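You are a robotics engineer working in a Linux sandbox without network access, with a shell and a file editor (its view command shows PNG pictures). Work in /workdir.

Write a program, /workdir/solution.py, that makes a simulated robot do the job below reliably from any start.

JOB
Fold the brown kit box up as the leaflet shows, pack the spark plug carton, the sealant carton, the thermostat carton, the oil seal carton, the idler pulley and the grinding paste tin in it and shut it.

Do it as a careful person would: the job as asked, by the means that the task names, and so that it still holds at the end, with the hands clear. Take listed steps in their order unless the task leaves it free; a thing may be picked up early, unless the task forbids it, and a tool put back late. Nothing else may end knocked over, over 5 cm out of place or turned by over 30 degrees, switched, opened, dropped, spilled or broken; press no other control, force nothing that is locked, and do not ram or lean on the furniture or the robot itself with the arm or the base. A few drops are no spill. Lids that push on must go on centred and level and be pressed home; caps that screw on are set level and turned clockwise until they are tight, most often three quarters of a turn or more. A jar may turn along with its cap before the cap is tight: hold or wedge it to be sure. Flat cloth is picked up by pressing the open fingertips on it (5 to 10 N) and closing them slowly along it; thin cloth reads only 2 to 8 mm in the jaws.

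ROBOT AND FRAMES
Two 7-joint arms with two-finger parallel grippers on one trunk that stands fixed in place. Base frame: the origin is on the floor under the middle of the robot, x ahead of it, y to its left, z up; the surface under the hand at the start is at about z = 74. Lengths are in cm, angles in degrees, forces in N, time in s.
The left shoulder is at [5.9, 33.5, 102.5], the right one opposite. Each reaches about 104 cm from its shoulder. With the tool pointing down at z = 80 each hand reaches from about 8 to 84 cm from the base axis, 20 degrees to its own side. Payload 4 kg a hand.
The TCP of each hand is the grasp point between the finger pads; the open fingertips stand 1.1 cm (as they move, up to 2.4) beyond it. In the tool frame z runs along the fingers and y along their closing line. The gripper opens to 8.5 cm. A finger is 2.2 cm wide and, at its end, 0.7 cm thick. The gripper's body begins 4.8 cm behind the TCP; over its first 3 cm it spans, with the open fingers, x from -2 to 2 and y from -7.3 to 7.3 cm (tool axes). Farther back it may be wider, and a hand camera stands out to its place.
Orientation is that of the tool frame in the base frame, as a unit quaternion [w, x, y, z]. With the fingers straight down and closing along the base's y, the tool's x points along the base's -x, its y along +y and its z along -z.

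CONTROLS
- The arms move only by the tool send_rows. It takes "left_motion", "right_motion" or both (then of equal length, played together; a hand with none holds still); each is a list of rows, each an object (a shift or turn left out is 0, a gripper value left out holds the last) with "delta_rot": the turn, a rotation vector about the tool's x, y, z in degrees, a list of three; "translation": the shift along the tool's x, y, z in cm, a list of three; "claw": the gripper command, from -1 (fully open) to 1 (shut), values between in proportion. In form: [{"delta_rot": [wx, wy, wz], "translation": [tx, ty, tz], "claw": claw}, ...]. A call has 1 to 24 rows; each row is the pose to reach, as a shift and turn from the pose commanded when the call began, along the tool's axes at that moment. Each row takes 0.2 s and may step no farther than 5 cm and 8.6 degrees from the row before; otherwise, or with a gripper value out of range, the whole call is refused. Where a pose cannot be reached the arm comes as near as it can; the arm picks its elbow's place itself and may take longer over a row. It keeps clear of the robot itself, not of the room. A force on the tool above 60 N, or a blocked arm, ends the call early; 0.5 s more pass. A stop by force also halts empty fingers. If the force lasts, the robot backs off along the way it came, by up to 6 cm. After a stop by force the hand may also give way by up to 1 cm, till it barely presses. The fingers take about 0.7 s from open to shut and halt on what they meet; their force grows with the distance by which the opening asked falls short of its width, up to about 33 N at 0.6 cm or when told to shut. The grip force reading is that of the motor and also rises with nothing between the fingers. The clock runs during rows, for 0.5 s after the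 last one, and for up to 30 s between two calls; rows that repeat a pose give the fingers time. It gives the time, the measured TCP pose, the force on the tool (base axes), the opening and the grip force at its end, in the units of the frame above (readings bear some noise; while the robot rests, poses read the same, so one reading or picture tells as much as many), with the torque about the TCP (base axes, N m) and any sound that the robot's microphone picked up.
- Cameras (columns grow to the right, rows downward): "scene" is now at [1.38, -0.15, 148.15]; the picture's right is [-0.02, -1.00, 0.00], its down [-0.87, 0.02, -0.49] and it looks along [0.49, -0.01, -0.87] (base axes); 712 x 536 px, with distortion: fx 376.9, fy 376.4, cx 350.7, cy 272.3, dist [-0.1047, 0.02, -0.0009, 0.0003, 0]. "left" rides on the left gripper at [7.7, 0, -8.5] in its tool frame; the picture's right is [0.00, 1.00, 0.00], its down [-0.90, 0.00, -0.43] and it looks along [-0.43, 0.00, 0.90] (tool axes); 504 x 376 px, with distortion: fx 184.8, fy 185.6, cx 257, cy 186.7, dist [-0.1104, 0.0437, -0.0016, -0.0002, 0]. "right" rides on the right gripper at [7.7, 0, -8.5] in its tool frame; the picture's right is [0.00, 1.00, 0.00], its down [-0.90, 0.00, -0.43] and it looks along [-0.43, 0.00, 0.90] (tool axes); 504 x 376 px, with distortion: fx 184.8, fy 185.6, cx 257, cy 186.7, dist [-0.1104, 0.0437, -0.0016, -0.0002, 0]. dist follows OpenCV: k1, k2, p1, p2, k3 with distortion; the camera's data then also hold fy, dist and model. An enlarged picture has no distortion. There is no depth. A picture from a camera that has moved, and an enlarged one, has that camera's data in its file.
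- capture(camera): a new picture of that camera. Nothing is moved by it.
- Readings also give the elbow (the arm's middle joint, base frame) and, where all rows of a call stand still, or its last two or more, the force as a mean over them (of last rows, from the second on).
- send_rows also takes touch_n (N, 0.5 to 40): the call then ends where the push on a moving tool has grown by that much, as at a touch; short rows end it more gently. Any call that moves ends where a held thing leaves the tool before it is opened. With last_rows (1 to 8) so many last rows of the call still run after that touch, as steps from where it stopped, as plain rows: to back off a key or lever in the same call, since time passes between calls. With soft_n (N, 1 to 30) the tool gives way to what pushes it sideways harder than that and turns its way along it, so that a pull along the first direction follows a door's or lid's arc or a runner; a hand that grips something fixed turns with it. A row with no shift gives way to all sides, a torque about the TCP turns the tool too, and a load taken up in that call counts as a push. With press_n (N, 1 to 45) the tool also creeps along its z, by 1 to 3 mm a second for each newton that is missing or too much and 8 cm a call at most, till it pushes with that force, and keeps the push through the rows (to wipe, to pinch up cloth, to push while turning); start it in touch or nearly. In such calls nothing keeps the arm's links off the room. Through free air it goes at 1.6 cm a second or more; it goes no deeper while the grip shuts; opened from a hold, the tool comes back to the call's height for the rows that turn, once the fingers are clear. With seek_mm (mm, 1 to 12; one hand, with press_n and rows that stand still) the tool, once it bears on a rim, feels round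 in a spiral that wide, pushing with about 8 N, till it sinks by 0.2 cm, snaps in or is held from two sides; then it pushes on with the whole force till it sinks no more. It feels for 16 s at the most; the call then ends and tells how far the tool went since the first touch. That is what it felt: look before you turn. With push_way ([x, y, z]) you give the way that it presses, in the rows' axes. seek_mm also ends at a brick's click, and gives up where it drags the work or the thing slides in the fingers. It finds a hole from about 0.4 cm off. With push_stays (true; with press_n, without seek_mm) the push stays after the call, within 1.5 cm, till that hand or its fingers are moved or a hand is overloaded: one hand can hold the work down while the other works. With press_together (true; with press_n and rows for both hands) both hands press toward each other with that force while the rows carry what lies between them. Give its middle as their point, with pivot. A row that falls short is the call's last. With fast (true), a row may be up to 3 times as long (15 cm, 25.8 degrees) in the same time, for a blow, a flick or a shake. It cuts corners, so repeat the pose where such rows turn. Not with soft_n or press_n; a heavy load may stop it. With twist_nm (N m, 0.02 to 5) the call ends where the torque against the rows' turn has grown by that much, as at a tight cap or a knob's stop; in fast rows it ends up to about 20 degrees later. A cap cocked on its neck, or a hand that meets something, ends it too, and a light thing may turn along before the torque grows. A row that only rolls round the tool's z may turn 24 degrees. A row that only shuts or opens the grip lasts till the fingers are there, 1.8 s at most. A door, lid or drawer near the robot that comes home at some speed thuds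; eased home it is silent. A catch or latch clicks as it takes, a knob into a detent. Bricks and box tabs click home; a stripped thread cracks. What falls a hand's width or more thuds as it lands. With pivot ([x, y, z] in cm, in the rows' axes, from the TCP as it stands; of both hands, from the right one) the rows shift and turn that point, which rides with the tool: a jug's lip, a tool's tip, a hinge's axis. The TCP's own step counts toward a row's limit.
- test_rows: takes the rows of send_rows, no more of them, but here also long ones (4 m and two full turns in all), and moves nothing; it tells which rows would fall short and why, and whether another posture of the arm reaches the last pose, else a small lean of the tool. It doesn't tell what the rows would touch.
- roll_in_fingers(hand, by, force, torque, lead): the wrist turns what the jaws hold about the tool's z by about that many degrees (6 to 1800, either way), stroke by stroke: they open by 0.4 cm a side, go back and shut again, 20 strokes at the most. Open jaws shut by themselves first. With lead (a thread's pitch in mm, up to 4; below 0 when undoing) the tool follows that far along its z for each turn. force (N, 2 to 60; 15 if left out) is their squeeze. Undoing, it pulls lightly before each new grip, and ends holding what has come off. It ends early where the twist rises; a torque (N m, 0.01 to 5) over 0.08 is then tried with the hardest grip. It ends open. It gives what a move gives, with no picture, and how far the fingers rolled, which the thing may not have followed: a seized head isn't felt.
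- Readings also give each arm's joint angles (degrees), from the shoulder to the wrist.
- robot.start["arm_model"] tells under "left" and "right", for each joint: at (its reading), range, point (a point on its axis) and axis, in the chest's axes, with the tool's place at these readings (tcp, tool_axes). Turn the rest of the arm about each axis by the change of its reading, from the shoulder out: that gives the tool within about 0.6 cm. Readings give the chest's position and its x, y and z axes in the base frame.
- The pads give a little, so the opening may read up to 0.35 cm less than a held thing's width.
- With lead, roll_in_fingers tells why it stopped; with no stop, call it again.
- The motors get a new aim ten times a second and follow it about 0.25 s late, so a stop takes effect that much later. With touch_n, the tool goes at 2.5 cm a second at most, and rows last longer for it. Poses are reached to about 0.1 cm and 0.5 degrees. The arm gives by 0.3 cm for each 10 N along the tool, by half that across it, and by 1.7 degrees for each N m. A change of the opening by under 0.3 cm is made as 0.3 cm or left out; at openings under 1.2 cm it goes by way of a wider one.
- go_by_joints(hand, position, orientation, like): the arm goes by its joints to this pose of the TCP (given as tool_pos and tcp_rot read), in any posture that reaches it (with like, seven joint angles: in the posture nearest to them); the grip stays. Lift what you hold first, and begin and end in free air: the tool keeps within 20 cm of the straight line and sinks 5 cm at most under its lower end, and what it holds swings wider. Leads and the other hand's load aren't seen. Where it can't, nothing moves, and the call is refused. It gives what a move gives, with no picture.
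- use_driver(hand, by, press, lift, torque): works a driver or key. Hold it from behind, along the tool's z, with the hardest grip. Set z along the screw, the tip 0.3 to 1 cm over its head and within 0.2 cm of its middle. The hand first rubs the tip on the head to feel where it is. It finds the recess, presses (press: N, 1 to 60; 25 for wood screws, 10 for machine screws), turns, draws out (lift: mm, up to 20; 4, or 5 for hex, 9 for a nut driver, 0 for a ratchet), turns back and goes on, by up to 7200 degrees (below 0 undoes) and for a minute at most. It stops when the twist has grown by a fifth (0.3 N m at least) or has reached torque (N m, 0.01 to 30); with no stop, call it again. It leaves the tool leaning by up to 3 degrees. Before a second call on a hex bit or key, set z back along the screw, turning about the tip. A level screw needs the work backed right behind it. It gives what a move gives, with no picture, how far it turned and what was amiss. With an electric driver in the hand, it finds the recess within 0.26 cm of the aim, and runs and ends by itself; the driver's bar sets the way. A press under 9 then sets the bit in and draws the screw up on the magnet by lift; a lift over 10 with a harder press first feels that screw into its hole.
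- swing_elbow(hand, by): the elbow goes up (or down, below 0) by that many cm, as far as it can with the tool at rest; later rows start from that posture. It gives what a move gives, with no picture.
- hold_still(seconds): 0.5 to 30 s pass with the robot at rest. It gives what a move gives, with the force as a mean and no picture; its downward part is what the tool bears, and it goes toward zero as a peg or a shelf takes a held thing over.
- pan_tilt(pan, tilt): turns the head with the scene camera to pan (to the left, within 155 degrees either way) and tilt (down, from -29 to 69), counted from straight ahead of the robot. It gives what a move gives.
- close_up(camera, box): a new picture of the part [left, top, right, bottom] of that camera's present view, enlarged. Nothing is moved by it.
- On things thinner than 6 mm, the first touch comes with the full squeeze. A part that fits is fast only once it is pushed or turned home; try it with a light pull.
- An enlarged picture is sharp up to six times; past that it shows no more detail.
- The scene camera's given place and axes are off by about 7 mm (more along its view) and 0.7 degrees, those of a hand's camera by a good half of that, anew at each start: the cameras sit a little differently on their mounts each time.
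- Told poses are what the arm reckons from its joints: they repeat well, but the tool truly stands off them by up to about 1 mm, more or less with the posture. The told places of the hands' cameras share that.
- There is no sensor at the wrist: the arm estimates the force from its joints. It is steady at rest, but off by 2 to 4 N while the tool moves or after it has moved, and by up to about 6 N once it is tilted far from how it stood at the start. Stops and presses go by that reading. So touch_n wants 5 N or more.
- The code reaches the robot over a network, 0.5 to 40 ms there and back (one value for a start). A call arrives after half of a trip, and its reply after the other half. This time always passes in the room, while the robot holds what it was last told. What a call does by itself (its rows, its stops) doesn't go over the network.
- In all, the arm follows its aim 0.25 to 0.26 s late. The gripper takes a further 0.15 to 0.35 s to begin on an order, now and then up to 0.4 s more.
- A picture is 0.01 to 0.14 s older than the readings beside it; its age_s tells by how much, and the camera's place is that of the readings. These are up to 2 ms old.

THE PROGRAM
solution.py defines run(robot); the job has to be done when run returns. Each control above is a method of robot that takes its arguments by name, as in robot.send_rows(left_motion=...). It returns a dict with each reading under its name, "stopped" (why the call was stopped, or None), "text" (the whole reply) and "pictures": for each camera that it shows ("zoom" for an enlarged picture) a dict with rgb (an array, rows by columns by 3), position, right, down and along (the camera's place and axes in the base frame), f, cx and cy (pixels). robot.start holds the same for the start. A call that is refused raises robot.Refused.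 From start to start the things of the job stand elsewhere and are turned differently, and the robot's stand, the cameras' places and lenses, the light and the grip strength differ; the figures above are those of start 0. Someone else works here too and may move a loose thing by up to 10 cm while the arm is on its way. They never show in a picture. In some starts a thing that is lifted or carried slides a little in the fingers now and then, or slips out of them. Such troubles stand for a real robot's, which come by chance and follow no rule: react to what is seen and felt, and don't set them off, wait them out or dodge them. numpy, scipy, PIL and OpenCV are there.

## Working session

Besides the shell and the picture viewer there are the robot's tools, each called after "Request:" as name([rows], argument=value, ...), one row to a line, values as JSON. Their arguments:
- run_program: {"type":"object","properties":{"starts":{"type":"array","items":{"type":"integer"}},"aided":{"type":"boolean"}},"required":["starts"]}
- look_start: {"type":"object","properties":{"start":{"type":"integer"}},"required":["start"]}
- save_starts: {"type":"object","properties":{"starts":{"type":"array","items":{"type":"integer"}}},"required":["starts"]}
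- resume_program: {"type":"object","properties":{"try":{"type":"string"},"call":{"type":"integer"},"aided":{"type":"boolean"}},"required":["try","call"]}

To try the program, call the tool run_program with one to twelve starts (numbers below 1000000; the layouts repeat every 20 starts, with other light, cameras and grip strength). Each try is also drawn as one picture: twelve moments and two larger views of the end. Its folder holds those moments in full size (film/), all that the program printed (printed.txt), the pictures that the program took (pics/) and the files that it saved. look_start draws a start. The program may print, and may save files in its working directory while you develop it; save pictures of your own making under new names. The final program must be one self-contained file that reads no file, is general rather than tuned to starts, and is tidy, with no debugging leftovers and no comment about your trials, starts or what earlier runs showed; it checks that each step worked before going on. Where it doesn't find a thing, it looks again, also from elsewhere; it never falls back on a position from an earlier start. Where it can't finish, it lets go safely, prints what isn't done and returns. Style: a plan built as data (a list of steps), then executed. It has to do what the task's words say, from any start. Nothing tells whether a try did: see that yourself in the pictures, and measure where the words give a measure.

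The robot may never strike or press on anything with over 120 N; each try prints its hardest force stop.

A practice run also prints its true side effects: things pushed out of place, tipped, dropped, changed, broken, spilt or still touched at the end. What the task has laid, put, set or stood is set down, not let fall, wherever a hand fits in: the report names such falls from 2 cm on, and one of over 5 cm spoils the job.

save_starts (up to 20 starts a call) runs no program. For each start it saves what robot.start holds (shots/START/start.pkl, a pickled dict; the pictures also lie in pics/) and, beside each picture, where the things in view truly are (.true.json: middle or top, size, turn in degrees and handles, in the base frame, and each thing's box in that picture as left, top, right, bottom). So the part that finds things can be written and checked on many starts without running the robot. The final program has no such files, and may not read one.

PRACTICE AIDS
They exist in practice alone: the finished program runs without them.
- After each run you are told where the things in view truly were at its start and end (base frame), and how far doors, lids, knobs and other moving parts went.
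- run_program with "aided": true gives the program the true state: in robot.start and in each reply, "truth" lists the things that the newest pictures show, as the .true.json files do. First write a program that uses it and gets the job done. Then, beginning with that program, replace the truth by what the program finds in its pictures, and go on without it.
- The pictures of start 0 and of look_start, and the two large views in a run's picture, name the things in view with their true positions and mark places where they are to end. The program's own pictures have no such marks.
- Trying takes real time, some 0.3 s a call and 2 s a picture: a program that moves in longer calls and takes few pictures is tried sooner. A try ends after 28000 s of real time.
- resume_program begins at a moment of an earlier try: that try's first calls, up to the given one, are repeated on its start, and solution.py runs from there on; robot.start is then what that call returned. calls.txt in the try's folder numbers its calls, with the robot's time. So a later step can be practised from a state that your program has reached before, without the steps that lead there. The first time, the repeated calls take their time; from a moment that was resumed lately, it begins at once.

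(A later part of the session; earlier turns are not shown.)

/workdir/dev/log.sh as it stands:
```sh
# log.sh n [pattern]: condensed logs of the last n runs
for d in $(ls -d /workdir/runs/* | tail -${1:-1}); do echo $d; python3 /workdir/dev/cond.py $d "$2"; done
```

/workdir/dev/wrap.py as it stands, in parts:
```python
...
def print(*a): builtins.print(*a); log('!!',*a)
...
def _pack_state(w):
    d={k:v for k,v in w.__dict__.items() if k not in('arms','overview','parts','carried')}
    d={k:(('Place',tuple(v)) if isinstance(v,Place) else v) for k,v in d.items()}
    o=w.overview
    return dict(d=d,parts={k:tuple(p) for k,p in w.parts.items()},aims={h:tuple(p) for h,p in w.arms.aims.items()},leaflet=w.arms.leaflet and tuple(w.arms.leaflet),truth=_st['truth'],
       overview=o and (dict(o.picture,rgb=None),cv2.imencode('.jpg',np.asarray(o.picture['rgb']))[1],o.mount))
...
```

Request:
run_program(starts=[121,122,123,124,126,127], aided=true)

```text
start 121: the program ran to its end; ended at 641 s after 319 calls; force stops 0; side effects: none; picture: runs/062_start121/film.png
truly, at the start (base frame, cm): brown kit box middle [43.4, -9.0, 74.1], turned 34.0 degrees; spark plug carton middle [35.4, 26.9, 75.2], turned 106.0 degrees; brown kit box inside top [43.3, -8.8, 74.3], turned 34.0 degrees; sealant carton middle [59.8, 19.9, 75.1], turned 33.0 degrees; thermostat carton middle [41.8, -51.0, 75.4], turned -20.0 degrees; oil seal carton middle [57.1, -33.6, 74.9], turned 37.0 degrees; idler pulley middle [71.4, -40.9, 75.2], turned 136.0 degrees; grinding paste tin middle [44.5, 31.5, 75.2], turned -20.0 degrees; brown kit box inner wall middle [52.7, -22.9, 74.1], turned to -0.0 degrees (shut 90.0, open 0.0); brown kit box right back ear middle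 [48.6, 7.4, 74.1], turned to 0.0 degrees (shut 90.0, open 0.0); brown kit box wall top middle [51.0, -20.5, 74.1], turned to -0.0 degrees (shut 90.0, open 0.0); brown kit box left front ear middle [38.3, -25.3, 74.1], turned to -0.0 degrees (shut 90.0, open 0.0); brown kit box right side middle [54.5, -1.6, 74.1], turned to 0.0 degrees (shut 90.0, open 0.0); brown kit box front wall middle [49.4, -18.0, 74.1], turned to -0.0 degrees (shut 90.0, open 0.0); brown kit box right lid wing middle [41.8, 15.7, 74.1], turned to 0.0 degrees (shut 90.0, open 0.0); brown kit box back wall middle [37.4, 0.1, 74.1], turned to -0.0 degrees (shut 90.0, open 0.0)
truly, at the end (base frame, cm): brown kit box middle [47.4, -8.2, 74.1], turned 3.0 degrees; brown kit box wall top middle [47.8, -16.0, 79.5], turned to 84.3 degrees (shut 90.0, open 0.0); brown kit box front wall middle [47.8, -16.3, 76.8], turned to 89.5 degrees (shut 90.0, open 0.0); brown kit box inner wall middle [47.8, -15.6, 76.9], turned to 94.9 degrees (shut 90.0, open 0.0); brown kit box lid flap middle [47.8, -15.2, 76.8], turned to 86.2 degrees (shut 90.0, open 0.0); brown kit box left front ear middle [40.1, -16.4, 76.8], turned to 89.6 degrees (shut 90.0, open 0.0); brown kit box lid middle [47.3, -7.5, 79.2], turned to 93.6 degrees (shut 90.0, open 0.0); brown kit box left lid wing middle [37.2, -8.3, 77.2], turned to 90.4 degrees (shut 90.0, open 0.0); brown kit box left side middle [36.7, -8.8, 76.8], turned to 89.6 degrees (shut 90.0, open 0.0); brown kit box right lid wing middle [57.5, -7.2, 77.2], turned to 91.8 degrees (shut 90.0, open 0.0); brown kit box right side middle [58.0, -7.6, 76.8], turned to 89.6 degrees (shut 90.0, open 0.0); brown kit box back wall middle [46.9, 0.1, 76.8], turned to 88.1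 degrees (shut 90.0, open 0.0); brown kit box left back ear middle [39.2, -0.8, 76.8], turned to 90.2 degrees (shut 90.0, open 0.0); leaflet middle [85.3, -11.6, 87.3], turned -78.0 degrees
truly, parts that move: brown kit box inner wall turns from 90 (shut) to 0 (open) degrees: -0 at the start, -0 to 131 on the way, 94.9 at the end; brown kit box right back ear turns from 90 (shut) to 0 (open) degrees: 0 at the start, -75.1 to 158.6 on the way, 87.3 at the end; brown kit box wall top turns from 90 (shut) to 0 (open) degrees: -0 at the start, -1.8 to 84.7 on the way, 84.3 at the end; brown kit box left front ear turns from 90 (shut) to 0 (open) degrees: -0 at the start, -78.4 to 160.8 on the way, 89.6 at the end; brown kit box right side turns from 90 (shut) to 0 (open) degrees: 0 at the start, 0 to 160.1 on the way, 89.6 at the end; brown kit box front wall turns from 90 (shut) to 0 (open) degrees: -0 at the start, -0.1 to 90.5 on the way, 89.5 at the end; brown kit box right lid wing turns from 90 (shut) to 0 (open) degrees: 0 at the start, 0 to 163.1 on the way, 91.8 at the end; brown kit box back wall turns from 90 (shut) to 0 (open) degrees: -0 at the start, -0.2 to 88.1 on the way, 88.1 at the end
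pack the spark plug carton: the spark plug carton is not in the fingers

start 122: the program ran to its end; ended at 585 s after 299 calls; force stops 0; side effects: none; picture: runs/062_start122/film.png
truly, at the start (base frame, cm): brown kit box middle [43.5, -12.9, 74.1], turned 6.0 degrees; spark plug carton middle [32.0, 33.9, 75.2], turned 43.0 degrees; brown kit box inside top [43.4, -12.7, 74.3], turned 6.0 degrees; sealant carton middle [48.7, 33.9, 75.1], turned 84.0 degrees; thermostat carton middle [48.9, -40.0, 75.4], turned -173.0 degrees; oil seal carton middle [38.5, -44.3, 74.9], turned 148.0 degrees; idler pulley middle [58.8, -38.1, 75.2], turned 46.0 degrees; grinding paste tin middle [41.6, 24.8, 75.2], turned -134.0 degrees; leaflet middle [72.7, 4.2, 87.3], turned -86.0 degrees; brown kit box right lid wing middle [53.3, 9.8, 74.1], turned to 0.0 degrees (shut 90.0, open 0.0); brown kit box inner wall middle [45.3, -29.5, 74.1], turned to -0.0 degrees (shut 90.0, open 0.0); brown kit box right front ear middle [57.9, -22.1, 74.1], turned to -0.0 degrees (shut 90.0, open 0.0); brown kit box wall top middle [45.0, -26.6, 74.1], turned to -0.0 degrees (shut 90.0, open 0.0); brown kit box front wall middle [44.6, -23.6, 74.1], turned to -0.0 degrees (shut 90.0, open 0.0); brown kit box right back ear middle [55.5, -0.7, 74.1], turned to 0.0 degrees (shut 90.0, open 0.0); brown kit box lid middle [41.2, 8.1, 74.1], turned to 0.0 degrees (shut 90.0, open 0.0)
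truly, at the end (base frame, cm): brown kit box middle [41.7, -15.8, 74.1], turned 5.0 degrees; brown kit box wall top middle [42.3, -23.6, 79.5], turned to 82.7 degrees (shut 90.0, open 0.0); brown kit box front wall middle [42.3, -24.0, 76.8], turned to 89.5 degrees (shut 90.0, open 0.0); brown kit box inner wall middle [42.3, -23.3, 76.9], turned to 96.5 degrees (shut 90.0, open 0.0); brown kit box lid flap middle [42.2, -22.8, 76.8], turned to 86.5 degrees (shut 90.0, open 0.0); brown kit box left front ear middle [34.6, -24.3, 76.8], turned to 89.6 degrees (shut 90.0, open 0.0); brown kit box lid middle [41.6, -15.2, 79.2], turned to 93.4 degrees (shut 90.0, open 0.0); brown kit box left lid wing middle [31.5, -16.3, 77.2], turned to 91.3 degrees (shut 90.0, open 0.0); brown kit box left side middle [31.0, -16.7, 76.8], turned to 89.5 degrees (shut 90.0, open 0.0); brown kit box right lid wing middle [51.7, -14.6, 77.2], turned to 91.6 degrees (shut 90.0, open 0.0); brown kit box right side middle [52.3, -14.9, 76.8], turned to 89.5 degrees (shut 90.0, open 0.0); brown kit box back wall middle [41.0, -7.6, 76.8], turned to 88.3 degrees (shut 90.0, open 0.0); brown kit box left back ear middle [33.3, -8.6, 76.8], turned to 89.5 degrees (shut 90.0, open 0.0); short boot middle [38.7, -70.2, 74.9], turned -180.0 degrees; leaflet middle [72.7, 4.2, 87.3], turned -86.0 degrees; short boot middle [26.8, -73.7, 74.9], turned 0.0 degrees
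truly, parts that move: brown kit box right lid wing turns from 90 (shut) to 0 (open) degrees: 0 at the start, 0 to 162 on the way, 91.6 at the end; brown kit box inner wall turns from 90 (shut) to 0 (open) degrees: -0 at the start, -0 to 127.6 on the way, 96.5 at the end; brown kit box right front ear turns from 90 (shut) to 0 (open) degrees: -0 at the start, -76.9 to 160.2 on the way, 89.6 at the end; brown kit box wall top turns from 90 (shut) to 0 (open) degrees: -0 at the start, -0.5 to 82.9 on the way, 82.7 at the end; brown kit box front wall turns from 90 (shut) to 0 (open) degrees: -0 at the start, -0.1 to 90.5 on the way, 89.5 at the end; brown kit box right back ear turns from 90 (shut) to 0 (open) degrees: 0 at the start, -76.9 to 158.3 on the way, 87.3 at the end; brown kit box lid turns from 90 (shut) to 0 (open) degrees: 0 at the start, -2.2 to 93.4 on the way, 93.4 at the end; brown kit box lid flap turns from 90 (shut) to 0 (open) degrees: 0 at the start, 0 to 118.3 on the way, 86.5 at the end
pack the idler pulley: the idler pulley is not in the fingers

start 123: the program ran to its end; ended at 616 s after 309 calls; force stops 0; side effects: none; picture: runs/062_start123/film.png
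truly, at the start (base frame, cm): brown kit box middle [55.3, -21.7, 74.1], turned 28.0 degrees; spark plug carton middle [51.0, 21.3, 75.2], turned -13.0 degrees; brown kit box inside top [55.2, -21.5, 74.3], turned 28.0 degrees; sealant carton middle [50.4, 32.1, 75.1], turned -15.0 degrees; thermostat carton middle [56.6, -49.1, 75.4], turned 117.0 degrees; oil seal carton middle [68.9, -42.3, 74.9], turned -153.0 degrees; idler pulley middle [63.8, -57.9, 75.2], turned -91.0 degrees; grinding paste tin middle [65.3, 28.4, 75.2], turned -121.0 degrees; brown kit box left front ear middle [48.6, -37.4, 74.1], turned to -0.0 degrees (shut 90.0, open 0.0); brown kit box front wall middle [60.4, -31.2, 74.1], turned to -0.0 degrees (shut 90.0, open 0.0); brown kit box wall top middle [61.8, -33.9, 74.1], turned to -0.0 degrees (shut 90.0, open 0.0); brown kit box inner wall middle [63.1, -36.5, 74.1], turned to -0.0 degrees (shut 90.0, open 0.0); brown kit box left side middle [43.5, -27.9, 74.1], turned to 0.0 degrees (shut 90.0, open 0.0); brown kit box right lid wing middle [56.0, 3.0, 74.1], turned to 0.0 degrees (shut 90.0, open 0.0); brown kit box lid flap middle [40.7, 5.7, 74.1], turned to 0.0 degrees (shut 90.0, open 0.0); brown kit box lid middle [45.4, -3.0, 74.1], turned to -0.0 degrees (shut 90.0, open 0.0)
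truly, at the end (base frame, cm): brown kit box middle [50.7, -9.6, 74.1], turned 1.0 degrees; brown kit box wall top middle [50.9, -17.5, 79.5], turned to 83.3 degrees (shut 90.0, open 0.0); brown kit box front wall middle [50.9, -17.8, 76.8], turned to 89.5 degrees (shut 90.0, open 0.0); brown kit box inner wall middle [50.9, -17.1, 76.9], turned to 95.9 degrees (shut 90.0, open 0.0); brown kit box lid flap middle [50.8, -16.7, 77.3], turned to 87.5 degrees (shut 90.0, open 0.0); brown kit box left front ear middle [43.1, -17.7, 76.8], turned to 89.6 degrees (shut 90.0, open 0.0); brown kit box lid middle [50.7, -8.9, 79.5], turned to 92.2 degrees (shut 90.0, open 0.0); brown kit box left lid wing middle [40.5, -9.5, 77.4], turned to 91.5 degrees (shut 90.0, open 0.0); brown kit box right lid wing middle [60.8, -9.0, 77.4], turned to 91.6 degrees (shut 90.0, open 0.0); brown kit box back wall middle [50.5, -1.4, 76.8], turned to 87.6 degrees (shut 90.0, open 0.0); brown kit box left side middle [40.0, -9.9, 76.8], turned to 89.4 degrees (shut 90.0, open 0.0); brown kit box right side middle [61.4, -9.4, 76.8], turned to 89.4 degrees (shut 90.0, open 0.0); brown kit box left back ear middle [42.8, -2.0, 76.8], turned to 89.5 degrees (shut 90.0, open 0.0); leaflet middle [87.5, -13.3, 87.3], turned -81.0 degrees
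truly, parts that move: brown kit box left front ear turns from 90 (shut) to 0 (open) degrees: -0 at the start, -77.8 to 160.7 on the way, 89.6 at the end; brown kit box front wall turns from 90 (shut) to 0 (open) degrees: -0 at the start, -0.1 to 90.5 on the way, 89.5 at the end; brown kit box wall top turns from 90 (shut) to 0 (open) degrees: -0 at the start, -1.5 to 83.7 on the way, 83.3 at the end; brown kit box inner wall turns from 90 (shut) to 0 (open) degrees: -0 at the start, -0 to 133.2 on the way, 95.9 at the end; brown kit box left side turns from 90 (shut) to 0 (open) degrees: 0 at the start, 0 to 160.9 on the way, 89.4 at the end; brown kit box right lid wing turns from 90 (shut) to 0 (open) degrees: 0 at the start, 0 to 162.3 on the way, 91.6 at the end; brown kit box lid flap turns from 90 (shut) to 0 (open) degrees: 0 at the start, 0 to 122 on the way, 87.5 at the end; brown kit box lid turns from 90 (shut) to 0 (open) degrees: -0 at the start, -1.9 to 92.2 on the way, 92.2 at the end
pack the oil seal carton: stopped in row 5 (right hand): the held thing left the tool; the commanded pose is now the measured one

start 124: the program ran to its end; ended at 662 s after 332 calls; force stops 0; side effects: none; picture: runs/062_start124/film.png
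truly, at the start (base frame, cm): brown kit box middle [52.6, -18.4, 74.1], turned -24.0 degrees; spark plug carton middle [41.2, 30.6, 75.2], turned -8.0 degrees; brown kit box inside top [52.7, -18.2, 74.3], turned -24.0 degrees; sealant carton middle [67.9, 24.8, 75.1], turned 10.0 degrees; thermostat carton middle [37.0, -36.9, 75.4], turned 75.0 degrees; oil seal carton middle [36.8, -50.5, 74.9], turned 4.0 degrees; idler pulley middle [57.4, -42.1, 75.2], turned 60.0 degrees; grinding paste tin middle [41.6, 8.5, 75.2], turned -104.0 degrees; brown kit box left lid wing middle [50.3, 6.2, 74.1], turned to 0.0 degrees (shut 90.0, open 0.0); brown kit box lid flap middle [65.4, 9.8, 74.1], turned to 0.0 degrees (shut 90.0, open 0.0); brown kit box lid middle [61.3, 0.8, 74.1], turned to 0.0 degrees (shut 90.0, open 0.0); brown kit box left back ear middle [44.9, -3.1, 74.1], turned to 0.0 degrees (shut 90.0, open 0.0); brown kit box inner wall middle [45.7, -33.6, 74.1], turned to -0.0 degrees (shut 90.0, open 0.0); brown kit box wall top middle [46.9, -31.0, 74.1], turned to -0.0 degrees (shut 90.0, open 0.0); brown kit box back wall middle [57.1, -8.5, 74.1], turned to -0.0 degrees (shut 90.0, open 0.0); brown kit box front wall middle [48.1, -28.2, 74.1], turned to -0.0 degrees (shut 90.0, open 0.0)
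truly, at the end (base frame, cm): brown kit box middle [52.1, -10.5, 74.1], turned 2.0 degrees; brown kit box wall top middle [52.3, -18.4, 79.5], turned to 82.9 degrees (shut 90.0, open 0.0); brown kit box front wall middle [52.3, -18.7, 76.8], turned to 89.5 degrees (shut 90.0, open 0.0); brown kit box inner wall middle [52.3, -18.0, 76.9], turned to 96.2 degrees (shut 90.0, open 0.0); brown kit box lid flap middle [52.3, -17.5, 76.8], turned to 86.0 degrees (shut 90.0, open 0.0); brown kit box left front ear middle [44.6, -18.6, 76.8], turned to 89.6 degrees (shut 90.0, open 0.0); brown kit box lid middle [52.1, -9.8, 79.2], turned to 93.8 degrees (shut 90.0, open 0.0); brown kit box right side middle [62.7, -10.2, 76.8], turned to 89.5 degrees (shut 90.0, open 0.0); brown kit box right lid wing middle [62.3, -9.8, 77.2], turned to 89.7 degrees (shut 90.0, open 0.0); brown kit box left lid wing middle [41.9, -10.4, 77.2], turned to 89.9 degrees (shut 90.0, open 0.0); brown kit box left side middle [41.4, -10.8, 76.8], turned to 89.6 degrees (shut 90.0, open 0.0); brown kit box back wall middle [51.8, -2.3, 76.8], turned to 87.7 degrees (shut 90.0, open 0.0); brown kit box left back ear middle [44.1, -2.9, 76.8], turned to 89.5 degrees (shut 90.0, open 0.0); short boot middle [48.7, -70.2, 74.9], turned -180.0 degrees; leaflet middle [88.6, -13.3, 87.3], turned -105.0 degrees
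truly, parts that move: brown kit box left lid wing turns from 90 (shut) to 0 (open) degrees: 0 at the start, 0 to 159 on the way, 89.9 at the end; brown kit box lid flap turns from 90 (shut) to 0 (open) degrees: 0 at the start, 0 to 117.2 on the way, 86 at the end; brown kit box lid turns from 90 (shut) to 0 (open) degrees: 0 at the start, -1.7 to 93.8 on the way, 93.8 at the end; brown kit box left back ear turns from 90 (shut) to 0 (open) degrees: 0 at the start, -77.7 to 158.6 on the way, 89.5 at the end; brown kit box inner wall turns from 90 (shut) to 0 (open) degrees: -0 at the start, -0 to 128.1 on the way, 96.2 at the end; brown kit box wall top turns from 90 (shut) to 0 (open) degrees: -0 at the start, -0 to 83.2 on the way, 82.9 at the end; brown kit box back wall turns from 90 (shut) to 0 (open) degrees: -0 at the start, -0.1 to 87.7 on the way, 87.7 at the end; brown kit box front wall turns from 90 (shut) to 0 (open) degrees: -0 at the start, -0.1 to 90.5 on the way, 89.5 at the end

start 126: the program crashed; ended at 564 s after 282 calls; force stops 0; side effects: none; picture: runs/062_start126/film.png
truly, at the start (base frame, cm): brown kit box middle [56.6, -18.3, 74.1], turned 8.0 degrees; spark plug carton middle [78.9, 15.0, 75.2], turned 132.0 degrees; brown kit box inside top [56.6, -18.2, 74.3], turned 8.0 degrees; sealant carton middle [68.5, 20.7, 75.1], turned 109.0 degrees; thermostat carton middle [55.4, -50.5, 75.4], turned -131.0 degrees; oil seal carton middle [53.6, -59.8, 74.9], turned 144.0 degrees; idler pulley middle [82.5, -51.2, 75.2], turned -98.0 degrees; grinding paste tin middle [49.2, 21.5, 75.2], turned 165.0 degrees; brown kit box lid flap middle [52.5, 12.4, 74.1], turned to 0.0 degrees (shut 90.0, open 0.0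); brown kit box lid middle [53.8, 2.6, 74.1], turned to 0.0 degrees (shut 90.0, open 0.0); brown kit box right lid wing middle [65.9, 4.6, 74.1], turned to 0.0 degrees (shut 90.0, open 0.0); brown kit box left lid wing middle [41.6, 1.3, 74.1], turned to 0.0 degrees (shut 90.0, open 0.0); brown kit box left front ear middle [44.9, -30.8, 74.1], turned to -0.0 degrees (shut 90.0, open 0.0); brown kit box back wall middle [55.2, -7.6, 74.1], turned to -0.0 degrees (shut 90.0, open 0.0); brown kit box left side middle [43.4, -20.1, 74.1], turned to 0.0 degrees (shut 90.0, open 0.0); brown kit box front wall middle [58.1, -29.1, 74.1], turned to -0.0 degrees (shut 90.0, open 0.0)
truly, at the end (base frame, cm): brown kit box middle [57.1, -14.7, 74.1], turned 3.0 degrees; spark plug carton middle [51.0, -17.4, 75.5], turned 93.0 degrees; brown kit box inside top [57.1, -14.6, 74.3], turned 3.0 degrees; sealant carton middle [60.3, -8.7, 75.4], turned -178.0 degrees; thermostat carton middle [63.5, -18.4, 75.7], turned -87.0 degrees; oil seal carton middle [57.1, -16.2, 75.2], turned 3.0 degrees; idler pulley middle [50.8, -10.3, 75.5], turned -140.0 degrees; grinding paste tin middle [63.4, -12.8, 75.5], turned 170.0 degrees; brown kit box lid flap middle [55.9, 10.4, 87.5], turned to 64.9 degrees (shut 90.0, open 0.0); brown kit box lid middle [56.2, 4.3, 81.2], turned to -0.3 degrees (shut 90.0, open 0.0); brown kit box wall top middle [57.5, -22.6, 79.5], turned to 82.6 degrees (shut 90.0, open 0.0); brown kit box front wall middle [57.6, -22.9, 76.8], turned to 89.5 degrees (shut 90.0, open 0.0); brown kit box right lid wing middle [66.4, 4.0, 83.1], turned to 90.9 degrees (shut 90.0, open 0.0); brown kit box left lid wing middle [46.0, 2.9, 83.1], turned to 90.6 degrees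 (shut 90.0, open 0.0); brown kit box inner wall middle [57.5, -22.2, 76.9], turned to 96.5 degrees (shut 90.0, open 0.0); brown kit box back wall middle [56.6, -4.4, 75.6], turned to 33.1 degrees (shut 90.0, open 0.0)
truly, parts that move: brown kit box lid flap turns from 90 (shut) to 0 (open) degrees: 0 at the start, 0 to 116.4 on the way, 64.9 at the end; brown kit box lid turns from 90 (shut) to 0 (open) degrees: 0 at the start, -1.6 to 7.9 on the way, -0.3 at the end; brown kit box right lid wing turns from 90 (shut) to 0 (open) degrees: 0 at the start, 0 to 161 on the way, 90.9 at the end; brown kit box left lid wing turns from 90 (shut) to 0 (open) degrees: 0 at the start, 0 to 160.5 on the way, 90.6 at the end; brown kit box left front ear turns from 90 (shut) to 0 (open) degrees: -0 at the start, -78.4 to 159.3 on the way, 89.6 at the end; brown kit box back wall turns from 90 (shut) to 0 (open) degrees: -0 at the start, -0.2 to 86.6 on the way, 33.1 at the end; brown kit box left side turns from 90 (shut) to 0 (open) degrees: 0 at the start, 0 to 161.1 on the way, 90.4 at the end; brown kit box front wall turns from 90 (shut) to 0 (open) degrees: -0 at the start, -0.1 to 90.5 on the way, 89.5 at the end
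pack the oil seal carton: stopped in row 9 (right hand): the held thing left the tool; the commanded pose is now the measured one
Traceback (most recent call last):
  File "solution.py", line 1608, in run
    pickle.dump((number,_st['n'],_pack_state(work)),open(f'state{number:02}.pkl','wb')); _st['step']=step.name; _st.pop('jm',0); _st.pop('fm',0)
    ~~~~~~~~~~~^^^^^^^^^^^^^^^^^^^^^^^^^^^^^^^^^^^^^^^^^^^^^^^^^^^^^^^^^^^^^^^^^^^^^^^^
_pickle.PicklingError: Can't pickle <class '<run_path>.Place'>: import of module '<run_path>' failed

start 127: the program ran to its end; ended at 647 s after 324 calls; force stops 0; side effects: none; picture: runs/062_start127/film.png
truly, at the start (base frame, cm): brown kit box middle [55.9, 3.7, 74.1], turned 34.0 degrees; spark plug carton middle [60.8, 42.0, 75.2], turned -91.0 degrees; brown kit box inside top [55.8, 3.9, 74.3], turned 34.0 degrees; sealant carton middle [46.9, 43.8, 75.1], turned 68.0 degrees; thermostat carton middle [50.4, -29.0, 75.4], turned 66.0 degrees; oil seal carton middle [77.5, -24.1, 74.9], turned -83.0 degrees; idler pulley middle [71.6, -32.0, 75.2], turned 51.0 degrees; grinding paste tin middle [61.8, 32.8, 75.2], turned 26.0 degrees; brown kit box left front ear middle [51.0, -12.7, 74.1], turned to -0.0 degrees (shut 90.0, open 0.0); brown kit box lid middle [44.0, 21.2, 74.1], turned to -0.0 degrees (shut 90.0, open 0.0); brown kit box right lid wing middle [53.9, 28.4, 74.1], turned to 0.0 degrees (shut 90.0, open 0.0); brown kit box front wall middle [62.1, -5.2, 74.1], turned to -0.0 degrees (shut 90.0, open 0.0); brown kit box left side middle [45.0, -3.8, 74.1], turned to 0.0 degrees (shut 90.0, open 0.0); brown kit box wall top middle [63.7, -7.7, 74.1], turned to -0.0 degrees (shut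 90.0, open 0.0); brown kit box inner wall middle [65.4, -10.1, 74.1], turned to -0.0 degrees (shut 90.0, open 0.0); brown kit box lid flap middle [38.4, 29.3, 74.1], turned to 0.0 degrees (shut 90.0, open 0.0)
truly, at the end (base frame, cm): brown kit box middle [50.6, -7.4, 74.1], turned 2.0 degrees; brown kit box wall top middle [50.9, -15.2, 79.5], turned to 85.0 degrees (shut 90.0, open 0.0); brown kit box front wall middle [50.9, -15.6, 76.8], turned to 89.5 degrees (shut 90.0, open 0.0); brown kit box inner wall middle [50.8, -14.9, 76.9], turned to 94.2 degrees (shut 90.0, open 0.0); brown kit box lid flap middle [50.8, -14.4, 76.7], turned to 85.4 degrees (shut 90.0, open 0.0); brown kit box left front ear middle [43.1, -15.5, 76.8], turned to 89.6 degrees (shut 90.0, open 0.0); brown kit box lid middle [50.6, -6.7, 79.2], turned to 94.4 degrees (shut 90.0, open 0.0); brown kit box right side middle [61.2, -7.0, 76.8], turned to 89.7 degrees (shut 90.0, open 0.0); brown kit box right lid wing middle [60.8, -6.6, 77.1], turned to 90.3 degrees (shut 90.0, open 0.0); brown kit box left side middle [39.9, -7.8, 76.8], turned to 89.7 degrees (shut 90.0, open 0.0); brown kit box left lid wing middle [40.4, -7.3, 77.1], turned to 90.3 degrees (shut 90.0, open 0.0); brown kit box back wall middle [50.3, 0.9, 76.8], turned to 87.8 degrees (shut 90.0, open 0.0); brown kit box left back ear middle [42.6, 0.2, 76.8], turned to 89.7 degrees (shut 90.0, open 0.0); short boot middle [53.7, -60.2, 74.9], turned -180.0 degrees; short boot middle [41.8, -63.7, 74.9], turned 0.0 degrees; short boot middle [46.0, -69.7, 74.9], turned -180.0 degrees
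truly, parts that move: brown kit box left front ear turns from 90 (shut) to 0 (open) degrees: -0 at the start, -77.2 to 159.6 on the way, 89.6 at the end; brown kit box lid turns from 90 (shut) to 0 (open) degrees: -0 at the start, -2.2 to 94.4 on the way, 94.4 at the end; brown kit box right lid wing turns from 90 (shut) to 0 (open) degrees: 0 at the start, 0 to 160.4 on the way, 90.3 at the end; brown kit box front wall turns from 90 (shut) to 0 (open) degrees: -0 at the start, -0.1 to 90.5 on the way, 89.5 at the end; brown kit box left side turns from 90 (shut) to 0 (open) degrees: 0 at the start, 0 to 160.7 on the way, 89.7 at the end; brown kit box wall top turns from 90 (shut) to 0 (open) degrees: -0 at the start, -1.4 to 86.2 on the way, 85 at the end; brown kit box inner wall turns from 90 (shut) to 0 (open) degrees: -0 at the start, -0.2 to 131.9 on the way, 94.2 at the end; brown kit box lid flap turns from 90 (shut) to 0 (open) degrees: 0 at the start, 0 to 117.1 on the way, 85.4 at the end
roll the front wall over the ears: the inner wall is not in the fingers
pack the sealant carton: the sealant carton is not in the fingers
```

```bash
cd /workdir; sed -i "s/if k not in('arms','overview','parts','carried')/if k not in('arms','overview','parts','carried','vacant')/" dev/wrap.py; bash dev/log.sh 6 | cut -c1-330
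```

```text
/workdir/runs/062_start121
#0 find the blank@0 err [-0.05  0.22  0.14] jm (5, 'l7') F 2.33 #1
#2 find the parts@16 [8 spa 0.69 35.3,27.] [8 sea 0.89 59.8,20.1] [8 the 0.82 41.7,-50.4 e[-0.1, 0.6, 1.0]] [8 oil 0.84 57.,-33.3] [8 idl 0.69 71.3,-40.3 e[-0.1, 0.6, 0.0]] [8 gri 0.82 44.3,31.7] #3
    box [43.29 -8.8  33.83] edge [ 26.95 -21.98   0.  ] leaflet [ 76.19 -13.27  12.  ] station [46.5 -9.   0. ] 1
#4 clear the way@19 [10 spa 0.80 35.4,27.] [11 spa 0.81 35.,31.] [12 sea 0.84 60.,19.9] [13 sea 0.83 64.1,25.]
#5 irst side wall@41
    MOVED spark plug carton [35.4, 26.9, 75.2] [35.0, 30.8, 75.2]
    MOVED sealant carton [59.8, 19.9, 75.1] [63.9, 25.0, 75.1] 87.7>86.0 #6 [17 spa 0.70 34.7,30.9] [17 sea 0.88 64.,25.3] [17 the 0.82 41.8,-50.4 e[-0.0, 0.6, 1.0]] [17 oil 0.84 57.,-33.3] [17 idl 0.69 71.3,-40.3 e[-0.1, 0.6, 0.0]] [17 gri 0.82 44.4,31.7] #7 #8 #9 <look22 0.98 mv[0.48, -0.05, 0.14] e[-0.18, 0.29, 0.29]> 89.9>87
#14  over the ears@109 (left) clicks 89.5>87.5 #15 90.7>90.5 #16 92.3>89.0 #17 65.9>62.0
#18 raise the lid@163 33.7>33.5
#19 rk plug carton@176 [51 spa 0.81 34.9,31.]
!! pack the spark plug carton: the spark plug carton is not in the fingers [53 spa NO 0.36 34.9,31. e[2.8, 7.1, 4.0]] [53 spa 0.71 32.2,24.1] [54 spa 0.81 32.1,24.] [56 spa 0.79 -4.4,-0.9] [57 spa 0.70 -6.5,-2.3]
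#20 e idler pulley@207 [58 idl 0.89 71.2,-40.8] [60 idl 0.86 -0.5,3.9] [61 idl 0.66 -6.2,4.9]
#21 sealant carton@227 [62 sea 0.83 64.,24.9] [64 sea 0.73 3.3,3.4] [65 sea 0.68 3.4,5.9]
#22 rmostat carton@248 [66 the 0.83 41.7,-50.8] [68 the 0.85 3.6,-2.] [69 the 0.75 5.9,-4.]
#23 ding paste tin@268 [70 gri 0.78 44.6,31.6] [72 gri 0.80 0.3,1.2] [73 gri 0.56 6.2,1.5]
#24 il seal carton@288 [74 oil 0.83 56.9,-33.5] [76 oil 0.83 -0.6,-1.2]
#25  all is packed@301 [77 spa 0.70 -6.5,-2.3] [77 idl 0.66 -6.2,4.9] [77 sea 0.68 3.4,5.8] [77 the 0.71 5.9,-4.] [77 gri 0.55 6.2,1.5] [77 oil 0.82 -0.6,-1.2]
#26 shut the lid@304 93.6>92.0
END 641.3 FW=90 wt=84 iw=95 lid=94 flap=86 nwing=90 nfe=90 ffe=90
/workdir/runs/062_start122
#0 find the blank@0 err [-0.07  0.13 -0.03] jm (5, 'l7') F 3.31 #1
#2 find the parts@16 [8 spa 0.70 31.9,33.7] [8 sea 0.78 48.7,33.7] [8 the 0.82 48.8,-39.8] [8 oil 0.83 38.2,-43.9 e[-0.3, 0.4, -1.0]] [8 idl 0.73 58.7,-37.9] [8 gri 0.78 41.5,24.7] #3
    box [ 43.39 -12.79   6.21] edge [ 22.03 -17.17   0.  ] leaflet [63.52  3.66  4.5 ] station [ 41.5 -16.    3. ] -1
#4 clear the way@19
#5 irst side wall@19 90.4>86.0 #6 [13 spa 0.70 31.9,33.6] [13 sea 0.78 48.7,33.7] [13 the 0.82 48.8,-39.8] [13 oil 0.83 38.3,-43.9 e[-0.2, 0.4, -1.0]] [13 idl 0.72 58.7,-37.9] [13 gri 0.78 41.5,24.7] #7 #8 #9 88.7>87.5 #10 88.6>86.0 #11 (left) 89.2>93.5 jm (5, 'r4') F 31.65 #12 87.3>90.5 jm (23, 'r4') F 40.99 #13 87.3>90.5 jm (1
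#14  over the ears@89 clicks 89.5>89.0 #15 91.3>89.0 #16 91.6>90.5 #17 66.0>68.0
#18 raise the lid@144 33.3>32.0
#19 rk plug carton@157 [47 spa 0.70 32.,33.9] [49 spa 0.69 -4.5,-1.1] [50 spa 0.66 -6.4,-2.4] jm (6, 'l4') F 5.55
#20 e idler pulley@177 [51 idl 0.87 58.6,-38.2]
!! pack the idler pulley: the idler pulley is not in the fingers [53 idl NO 0.01 58.6,-38.2 e[-6.3, -7.2, 0.0]] [53 idl 0.67 64.7,-31.] [54 idl 0.88 64.8,-31.] [56 idl 0.84 -0.5,3.9] [57 idl 0.71 -6.2,4.8]
#21 sealant carton@208 [58 sea 0.84 48.6,33.9] [60 sea 0.75 3.4,3.3] [61 sea 0.72 3.4,5.8]
#22 rmostat carton@228 [62 the 0.79 48.8,-39.9] [64 the 0.85 3.7,-2.1] [65 the 0.76 5.9,-3.9]
#23 ding paste tin@248 [66 gri 0.74 41.5,24.8] [68 gri 0.82 0.5,1.1] [69 gri 0.62 6.3,1.6]
#24 il seal carton@268 [70 oil 0.81 38.4,-44.2] [72 oil 0.82 -0.6,-1.3]
#25  all is packed@281 [73 spa 0.66 -6.3,-2.3] [73 idl 0.71 -6.1,4.7] [73 sea 0.70 3.4,5.8] [73 the 0.73 6.,-3.9] [73 gri 0.62 6.3,1.6] [73 oil 0.83 -0.6,-1.3]
#26 shut the lid@284 93.4>90.5
END 584.4 FW=90 wt=83 iw=96 lid=93 flap=86 nwing=91 nfe=90 ffe=90
/workdir/runs/062_start123
#0 find the blank@0 err [-0.02  0.05 -0.42] jm (5, 'l7') F 4.02 #1
#2 find the parts@16 [8 spa 0.79 51.3,21.4] [8 sea 0.76 50.8,32.2 e[0.4, 0.1, 0.0]] [8 the 0.79 56.3,-48.8] [8 oil 0.81 68.6,-42.3] [8 idl 0.65 63.4,-57.5 e[-0.4, 0.4, 0.0]] [8 gri 0.83 65.8,28.5 e[0.5, 0.1, 0.0]] #3
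    box [ 55.23 -21.67  27.66] edge [ 37.08 -21.87  -0.5 ] leaflet [ 78.6 -15.1   9. ] station [ 50. -10.   0.] -1
#4 clear the way@19 [10 spa 0.82 51.,21.4] [11 spa 0.83 69.1,20.]
#5 irst side wall@30
    MOVED spark plug carton [51.0, 21.3, 75.2] [69.0, 19.9, 75.2] 89.6>86.0 #6 [15 spa 0.76 69.5,19.9 e[0.5, 0.0, 0.0]] [15 sea 0.76 50.8,32.2 e[0.4, 0.1, 0.0]] [15 the 0.78 56.3,-48.8] [15 oil 0.81 68.6,-42.2] [15 idl 0.64 63.4,-57.5 e[-0.4, 0.4, 0.0]] [15 gri 0.82 65.8,28.5 e[0.5, 0.1, 0.0]] #7 #8 #9 87.9>86.0 #10 89.6>96.5 #1
#14  over the ears@98 (left) clicks 89.5>86.0 #15 92.2>92.0 #16 91.7>90.5 #17 68.1>68.0
#18 raise the lid@152 33.4>33.5
#19 rk plug carton@165 [49 spa 0.82 69.,20.] [51 spa 0.82 -4.6,-1.1] [52 spa 0.68 -6.5,-2.3]
#20 e idler pulley@185 [53 idl 0.87 63.6,-57.9] [55 idl 0.83 -0.5,3.8] [56 idl 0.67 -6.2,4.8]
#21 sealant carton@205 [57 sea 0.84 50.3,32.1] [59 sea 0.71 3.3,3.2] [60 sea 0.69 3.5,5.7]
#22 rmostat carton@225 [61 the 0.85 56.4,-49.2] [63 the 0.82 3.6,-2.1] [64 the 0.74 6.,-4.]
#23 ding paste tin@245 [65 gri 0.78 65.4,28.5] [67 gri 0.79 0.1,1.1] [68 gri 0.54 6.2,1.6]
#24 il seal carton@265 [69 oil 0.81 68.7,-42.4]
    272 546s |r tip[ 15.9 -30.3   9.1] F[-1. -0. -2.] w3.20 stopped in row 5 (right hand): the held thing left the tool; the commanded pose is now the
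!! pack the oil seal carton: stopped in row 5 (right hand): the held thing left the tool; the commanded pose is now the measured one [71 oil 0.82 68.6,-42.6] [73 oil 0.86 -0.2,-1.5]
#25  all is packed@291 [74 spa 0.71 -6.7,-2.2] [74 idl 0.67 -6.2,4.8] [74 sea 0.67 3.4,5.7] [74 the 0.70 5.9,-4.] [74 gri 0.53 6.2,1.5] [74 oil 0.85 -0.3,-1.5]
#26 shut the lid@294 92.2>89.0
END 615.7 FW=90 wt=83 iw=96 lid=92 flap=88 nwing=92 nfe=90 ffe=90
/workdir/runs/062_start124
#0 find the blank@0 err [ 0.05 -0.01 -0.52] jm (1, 'r7') F 2.55 #1
#2 find the parts@16 [8 spa NO 0.42 ] [10 spa NO 0.40 ] [11 spa 0.70 41.5,30.4] [8 sea 0.82 67.9,24.5] [8 the 0.80 37.1,-36.7] [8 oil 0.81 36.8,-50.3] [8 idl 0.72 57.4,-42.1] [8 gri NO 0.50 ] [12 gri NO 0.43 ] [13 gri 0.58 41.7,8.5] #3
    box [ 52.58 -18.41 -24.68] edge [ 32.25 -18.21   0.  ] leaflet [ 80.01 -10.78 -15.  ] station [ 51. -10.   0.] -1
#4 clear the way@27 [14 the 0.84 37.,-36.8]
    34 75s |r tip[ -5.6 -25.2   1.6] F[-2.  1.  2.] w5.40 stopped in row 5 (right hand): the force on the tool changed by as much as was asked; the [15 the 0.84 36.9,-39.] [16 gri 0.67 41.6,8.5] [17 gri 0.70 37.1,22.1]
#5 irst side wall@49
    MOVED thermostat carton [37.0, -36.9, 75.4] [37.0, -39.1, 75.4]
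    MOVED grinding paste tin [41.6, 8.5, 75.2] [37.1, 22.1, 75.2] 89.5>86.0 #6 [21 spa NO 0.43 41.5,30.4] [23 spa NO 0.42 41.5,30.4] [24 spa 0.70 41.5,30.4] [21 sea 0.82 67.9,24.5] [21 the 0.80 37.1,-38.8] [21 oil 0.82 36.8,-50.3] [21 idl 0.72 57.4,-42.1] [21 gri 0.61 37.3,21.8] #7 [25 idl 0.84 57.3,-42.1] [26 idl 0.85 59.1,-43.
    MOVED idler pulley [57.4, -42.1, 75.2] [59.1, -43.0, 75.2] #9 88.0>86.0 #10 87.6>96.5 #11 87.5>93.5 #12 88.4>90.5 #13 87.9>90.5
#14  over the ears@132 clicks 89.5>90.5 #15 90.0>89.0 #16 90.1>90.5 #17 65.3>68.0
#18 raise the lid@187 32.8>32.0
#19 rk plug carton@200 [59 spa 0.72 41.2,30.5] [61 spa 0.81 -4.3,-0.9] [62 spa 0.63 -6.4,-2.3]
#20 e idler pulley@220 [63 idl 0.86 59.,-43.] [65 idl 0.84 -0.4,3.9] [66 idl 0.69 -6.1,4.8]
#21 sealant carton@240 [67 sea 0.83 67.9,24.9] [69 sea 0.74 3.5,3.3] [70 sea 0.71 3.4,5.8]
#22 rmostat carton@261 [71 the 0.85 36.9,-39.] [73 the 0.85 3.7,-2.1] [74 the 0.74 6.1,-3.8]
#23 ding paste tin@281 [75 gri 0.71 37.,22.] [77 gri 0.81 0.5,1.3] [78 gri 0.57 6.4,1.5]
#24 il seal carton@301 [79 oil 0.78 36.8,-50.5] [81 oil 0.84 -0.4,-1.3]
#25  all is packed@314 [82 spa 0.64 -6.4,-2.3] [82 idl 0.67 -6.1,4.8] [82 sea 0.71 3.4,5.8] [82 the 0.72 6.,-3.8] [82 gri 0.58 6.3,1.5] [82 oil 0.85 -0.4,-1.3]
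#26 shut the lid@317 93.8>92.0
END 661.8 FW=90 wt=83 iw=96 lid=94 flap=86 nfe=90 fw=90 ffe=90
/workdir/runs/062_start126
#0 find the blank@0 err [0.24 0.12 0.15] jm (5, 'l7') F 1.97 #1
#2 find the parts@16 [8 spa 0.73 79.2,15.2] [8 sea 0.70 68.7,20.9] [8 the 0.81 55.7,-50.1 e[0.3, 0.4, 0.0]] [8 oil 0.83 53.8,-59.2 e[0.2, 0.6, -1.0]] [8 idl 0.62 82.9,-50.8 e[0.4, 0.4, 0.0]] [8 gri 0.73 49.2,21.4] #3
    box [ 56.79 -18.21   7.83] edge [ 42.24 -26.98   0.  ] leaflet [ 82.5 -15.7   3. ] station [ 55. -15.   0.] 1
#4 clear the way@19
#5 irst side wall@19 86.9>86.0 #6 [13 spa 0.73 79.2,15.2] [13 sea 0.70 68.7,20.9] [13 the 0.81 55.7,-50.1 e[0.3, 0.4, 0.0]] [13 oil 0.83 53.8,-59.2 e[0.2, 0.6, -1.0]] [13 idl 0.62 82.9,-50.8 e[0.4, 0.4, 0.0]] [13 gri 0.73 49.2,21.4] #7 #8 #9 <look17 1.00 mv[0.06, 0.01, 0.09] e[0.29, 0.09, 0.55]> 89.9>86.0 #10 88.5>86.0 #11 88.2>
#14  over the ears@87 clicks 89.5>89.0 #15 90.6>89.0 #16 91.0>89.0 #17 64.7>68.0
#18 raise the lid@142 33.4>32.0 jm (6, 'l6') F 28.81
#19 rk plug carton@155 [47 spa 0.84 79.1,15.] [49 spa 0.78 -4.1,-1.] [50 spa 0.70 -6.3,-2.3]
#20 e idler pulley@175 [51 idl 0.86 82.5,-51.3] [53 idl 0.84 -0.5,3.9] [54 idl 0.69 -6.1,4.7]
#21 sealant carton@195 [55 sea 0.83 68.6,20.8] [57 sea 0.72 3.4,3.2] [58 sea 0.70 3.4,5.9]
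#22 rmostat carton@215 [59 the 0.85 55.5,-50.3] [61 the 0.83 3.9,-2.1] [62 the 0.71 6.2,-3.9]
#23 ding paste tin@235 [63 gri 0.78 49.2,21.5] [65 gri 0.79 0.7,1.2] [66 gri 0.60 6.2,1.8]
#24 il seal carton@255 [67 oil 0.82 53.7,-59.7]
    262 527s |r tip[ -2.8 -19.6   9. ] F[-1.  0.  0.] w0.19 heard: thud stopped in row 9 (right hand): the held thing left the tool; the commanded pose is now the
!! pack the oil seal carton: stopped in row 9 (right hand): the held thing left the tool; the commanded pose is now the measured one [69 oil NO 0.04 53.7,-59.7 e[-1.3, -17.9, 21.0]] [69 oil NO 0.20 53.7,-59.7 e[-1.3, -17.9, 21.0]] [70 oil 0.73 55.,-41.3 e[-0.0, 0.5, 0.0]] [71 oil 0.85 54.9,-41.8] [73 oil 0.87 -0.2,-1.3]
/workdir/runs/062_start127
#0 find the blank@0 err [0.04 0.17 0.7 ] jm (5, 'r7') F 3.37 #1
#2 find the parts@16 [8 spa 0.78 60.8,42.1] [8 sea 0.85 46.8,43.7] [8 the 0.77 50.5,-28.7] [8 oil 0.79 77.6,-23.6 e[0.1, 0.5, 1.0]] [8 idl 0.70 71.5,-31.5 e[-0.1, 0.5, 0.0]] [8 gri 0.79 61.8,33.] #3
    box [55.88  3.83 34.68] edge [37.14 -6.93  0.  ] leaflet [77.17  3.18  7.5 ] station [50. -8.  0.] -1
#4 clear the way@19 [10 the 0.85 50.3,-28.9] [11 the 0.84 55.9,-33.9]
#5 irst side wall@30
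    MOVED thermostat carton [50.4, -29.0, 75.4] [56.0, -34.1, 75.4] 89.5>86.0 #6 [15 spa 0.78 60.8,42.1] [15 sea 0.85 46.9,43.8] [15 the 0.77 56.,-33.6 e[0.0, 0.5, 1.0]] [15 oil 0.79 77.6,-23.6 e[0.1, 0.5, 2.0]] [15 idl 0.71 71.5,-31.5 e[-0.1, 0.5, 0.0]] [15 gri 0.79 61.8,33.] #7 #8 #9 88.0>87.5 #10 88.5>98.0 #11 88.2>92.0 jm (5
#14  over the ears@98
!! roll the front wall over the ears: the inner wall is not in the fingers [35 spa 0.78 60.9,42.1] [35 sea 0.85 46.8,43.7] [35 the 0.77 56.,-33.6 e[0.0, 0.5, 0.0]] [35 oil 0.79 77.6,-23.6 e[0.1, 0.5, 1.0]] [35 idl 0.71 71.5,-31.5 e[-0.1, 0.5, 0.0]] [35 gri 0.79 61.8,33.] clicks 89.5>89.0 jm (15, 'r2') F 44.81 #15 90.5>90.5 #16 9
#18 raise the lid@168 33.4>33.5
#19 rk plug carton@181 [52 spa 0.83 60.9,41.9] [54 spa 0.87 -4.3,-0.8] [55 spa 0.77 -6.4,-2.2]
#20 e idler pulley@201 [56 idl 0.83 71.4,-31.9] [58 idl 0.82 -0.4,3.8] [59 idl 0.60 -6.3,4.9]
#21 sealant carton@221 [60 sea 0.83 47.,43.8]
!! pack the sealant carton: the sealant carton is not in the fingers [62 sea NO 0.22 47.,43.8 e[-7.0, -0.8, 4.0]] [62 sea 0.73 54.,44.5] [63 sea 0.83 54.1,44.6] [65 sea 0.74 3.4,3.4] [66 sea 0.71 3.3,5.9]
#22 rmostat carton@253 [67 the 0.85 55.9,-34.] [69 the 0.84 3.6,-1.9] [70 the 0.74 6.,-3.9]
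#23 ding paste tin@273 [71 gri 0.77 61.8,32.8] [73 gri 0.82 0.2,1.3] [74 gri 0.63 6.3,1.7]
#24 il seal carton@293 [75 oil 0.79 77.6,-23.9] [77 oil 0.84 -0.5,-1.4]
#25  all is packed@306 [78 spa 0.76 -6.4,-2.2] [78 idl 0.61 -6.3,4.9] [78 sea 0.71 3.3,5.8] [78 the 0.71 6.,-4.] [78 gri 0.62 6.3,1.6] [78 oil 0.84 -0.5,-1.4]
#26 shut the lid@309 94.4>92.0
END 646.5 FW=90 wt=85 iw=94 lid=94 flap=85 nfe=90 fw=90 ffe=90
```

```bash
cd /workdir; ls; ls runs | head -12; ls runs/001*/pics 2>/dev/null | head -20; ls /tmp/*.png | head -40
```

```text
__pycache__
dev
pics
runs
shots
solution.py
src
start0
002_start0
003_start10
004_start10
005_start10
006_start10
007_start8
008_start8
009_start8
010_start8
011_start8
012_start8
013_start13
/tmp/a.png
```

```bash
cd /workdir; ls pics | head; ls runs/002_start0/pics | head -20; python3 - <<'E'
import cv2,glob
for f in sorted(glob.glob('/workdir/runs/002_start0/pics/*.png'))[:14]: print(f,cv2.imread(f).shape)
E
```

```text
all0.png
all1.png
rect.png
t.png
t1.png
tops.png
000_left.json
000_left.png
000_right.json
000_right.png
000_scene.json
000_scene.png
001_zoom.json
001_zoom.png
002_zoom.json
002_zoom.png
003_zoom.json
003_zoom.png
004_zoom.json
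004_zoom.png
005_zoom.json
005_zoom.png
006_zoom.json
006_zoom.png
007_zoom.json
007_zoom.png
/workdir/runs/002_start0/pics/000_left.png (376, 504, 3)
/workdir/runs/002_start0/pics/000_right.png (376, 504, 3)
/workdir/runs/002_start0/pics/000_scene.png (536, 712, 3)
/workdir/runs/002_start0/pics/001_zoom.png (539, 712, 3)
/workdir/runs/002_start0/pics/002_zoom.png (539, 712, 3)
/workdir/runs/002_start0/pics/003_zoom.png (539, 712, 3)
/workdir/runs/002_start0/pics/004_zoom.png (539, 712, 3)
/workdir/runs/002_start0/pics/005_zoom.png (539, 712, 3)
/workdir/runs/002_start0/pics/006_zoom.png (539, 712, 3)
/workdir/runs/002_start0/pics/007_zoom.png (539, 712, 3)
```

```bash
cd /workdir; python3 - <<'E'
import cv2,glob,numpy as np
ims=[cv2.imread(f) for f in sorted(glob.glob('/workdir/runs/002_start0/pics/00[1-4]_zoom.png'))]
cv2.imwrite('/tmp/a.png',np.vstack([np.hstack(ims[:2]),np.hstack(ims[2:4])]))
E
```

```text
(no output)
```

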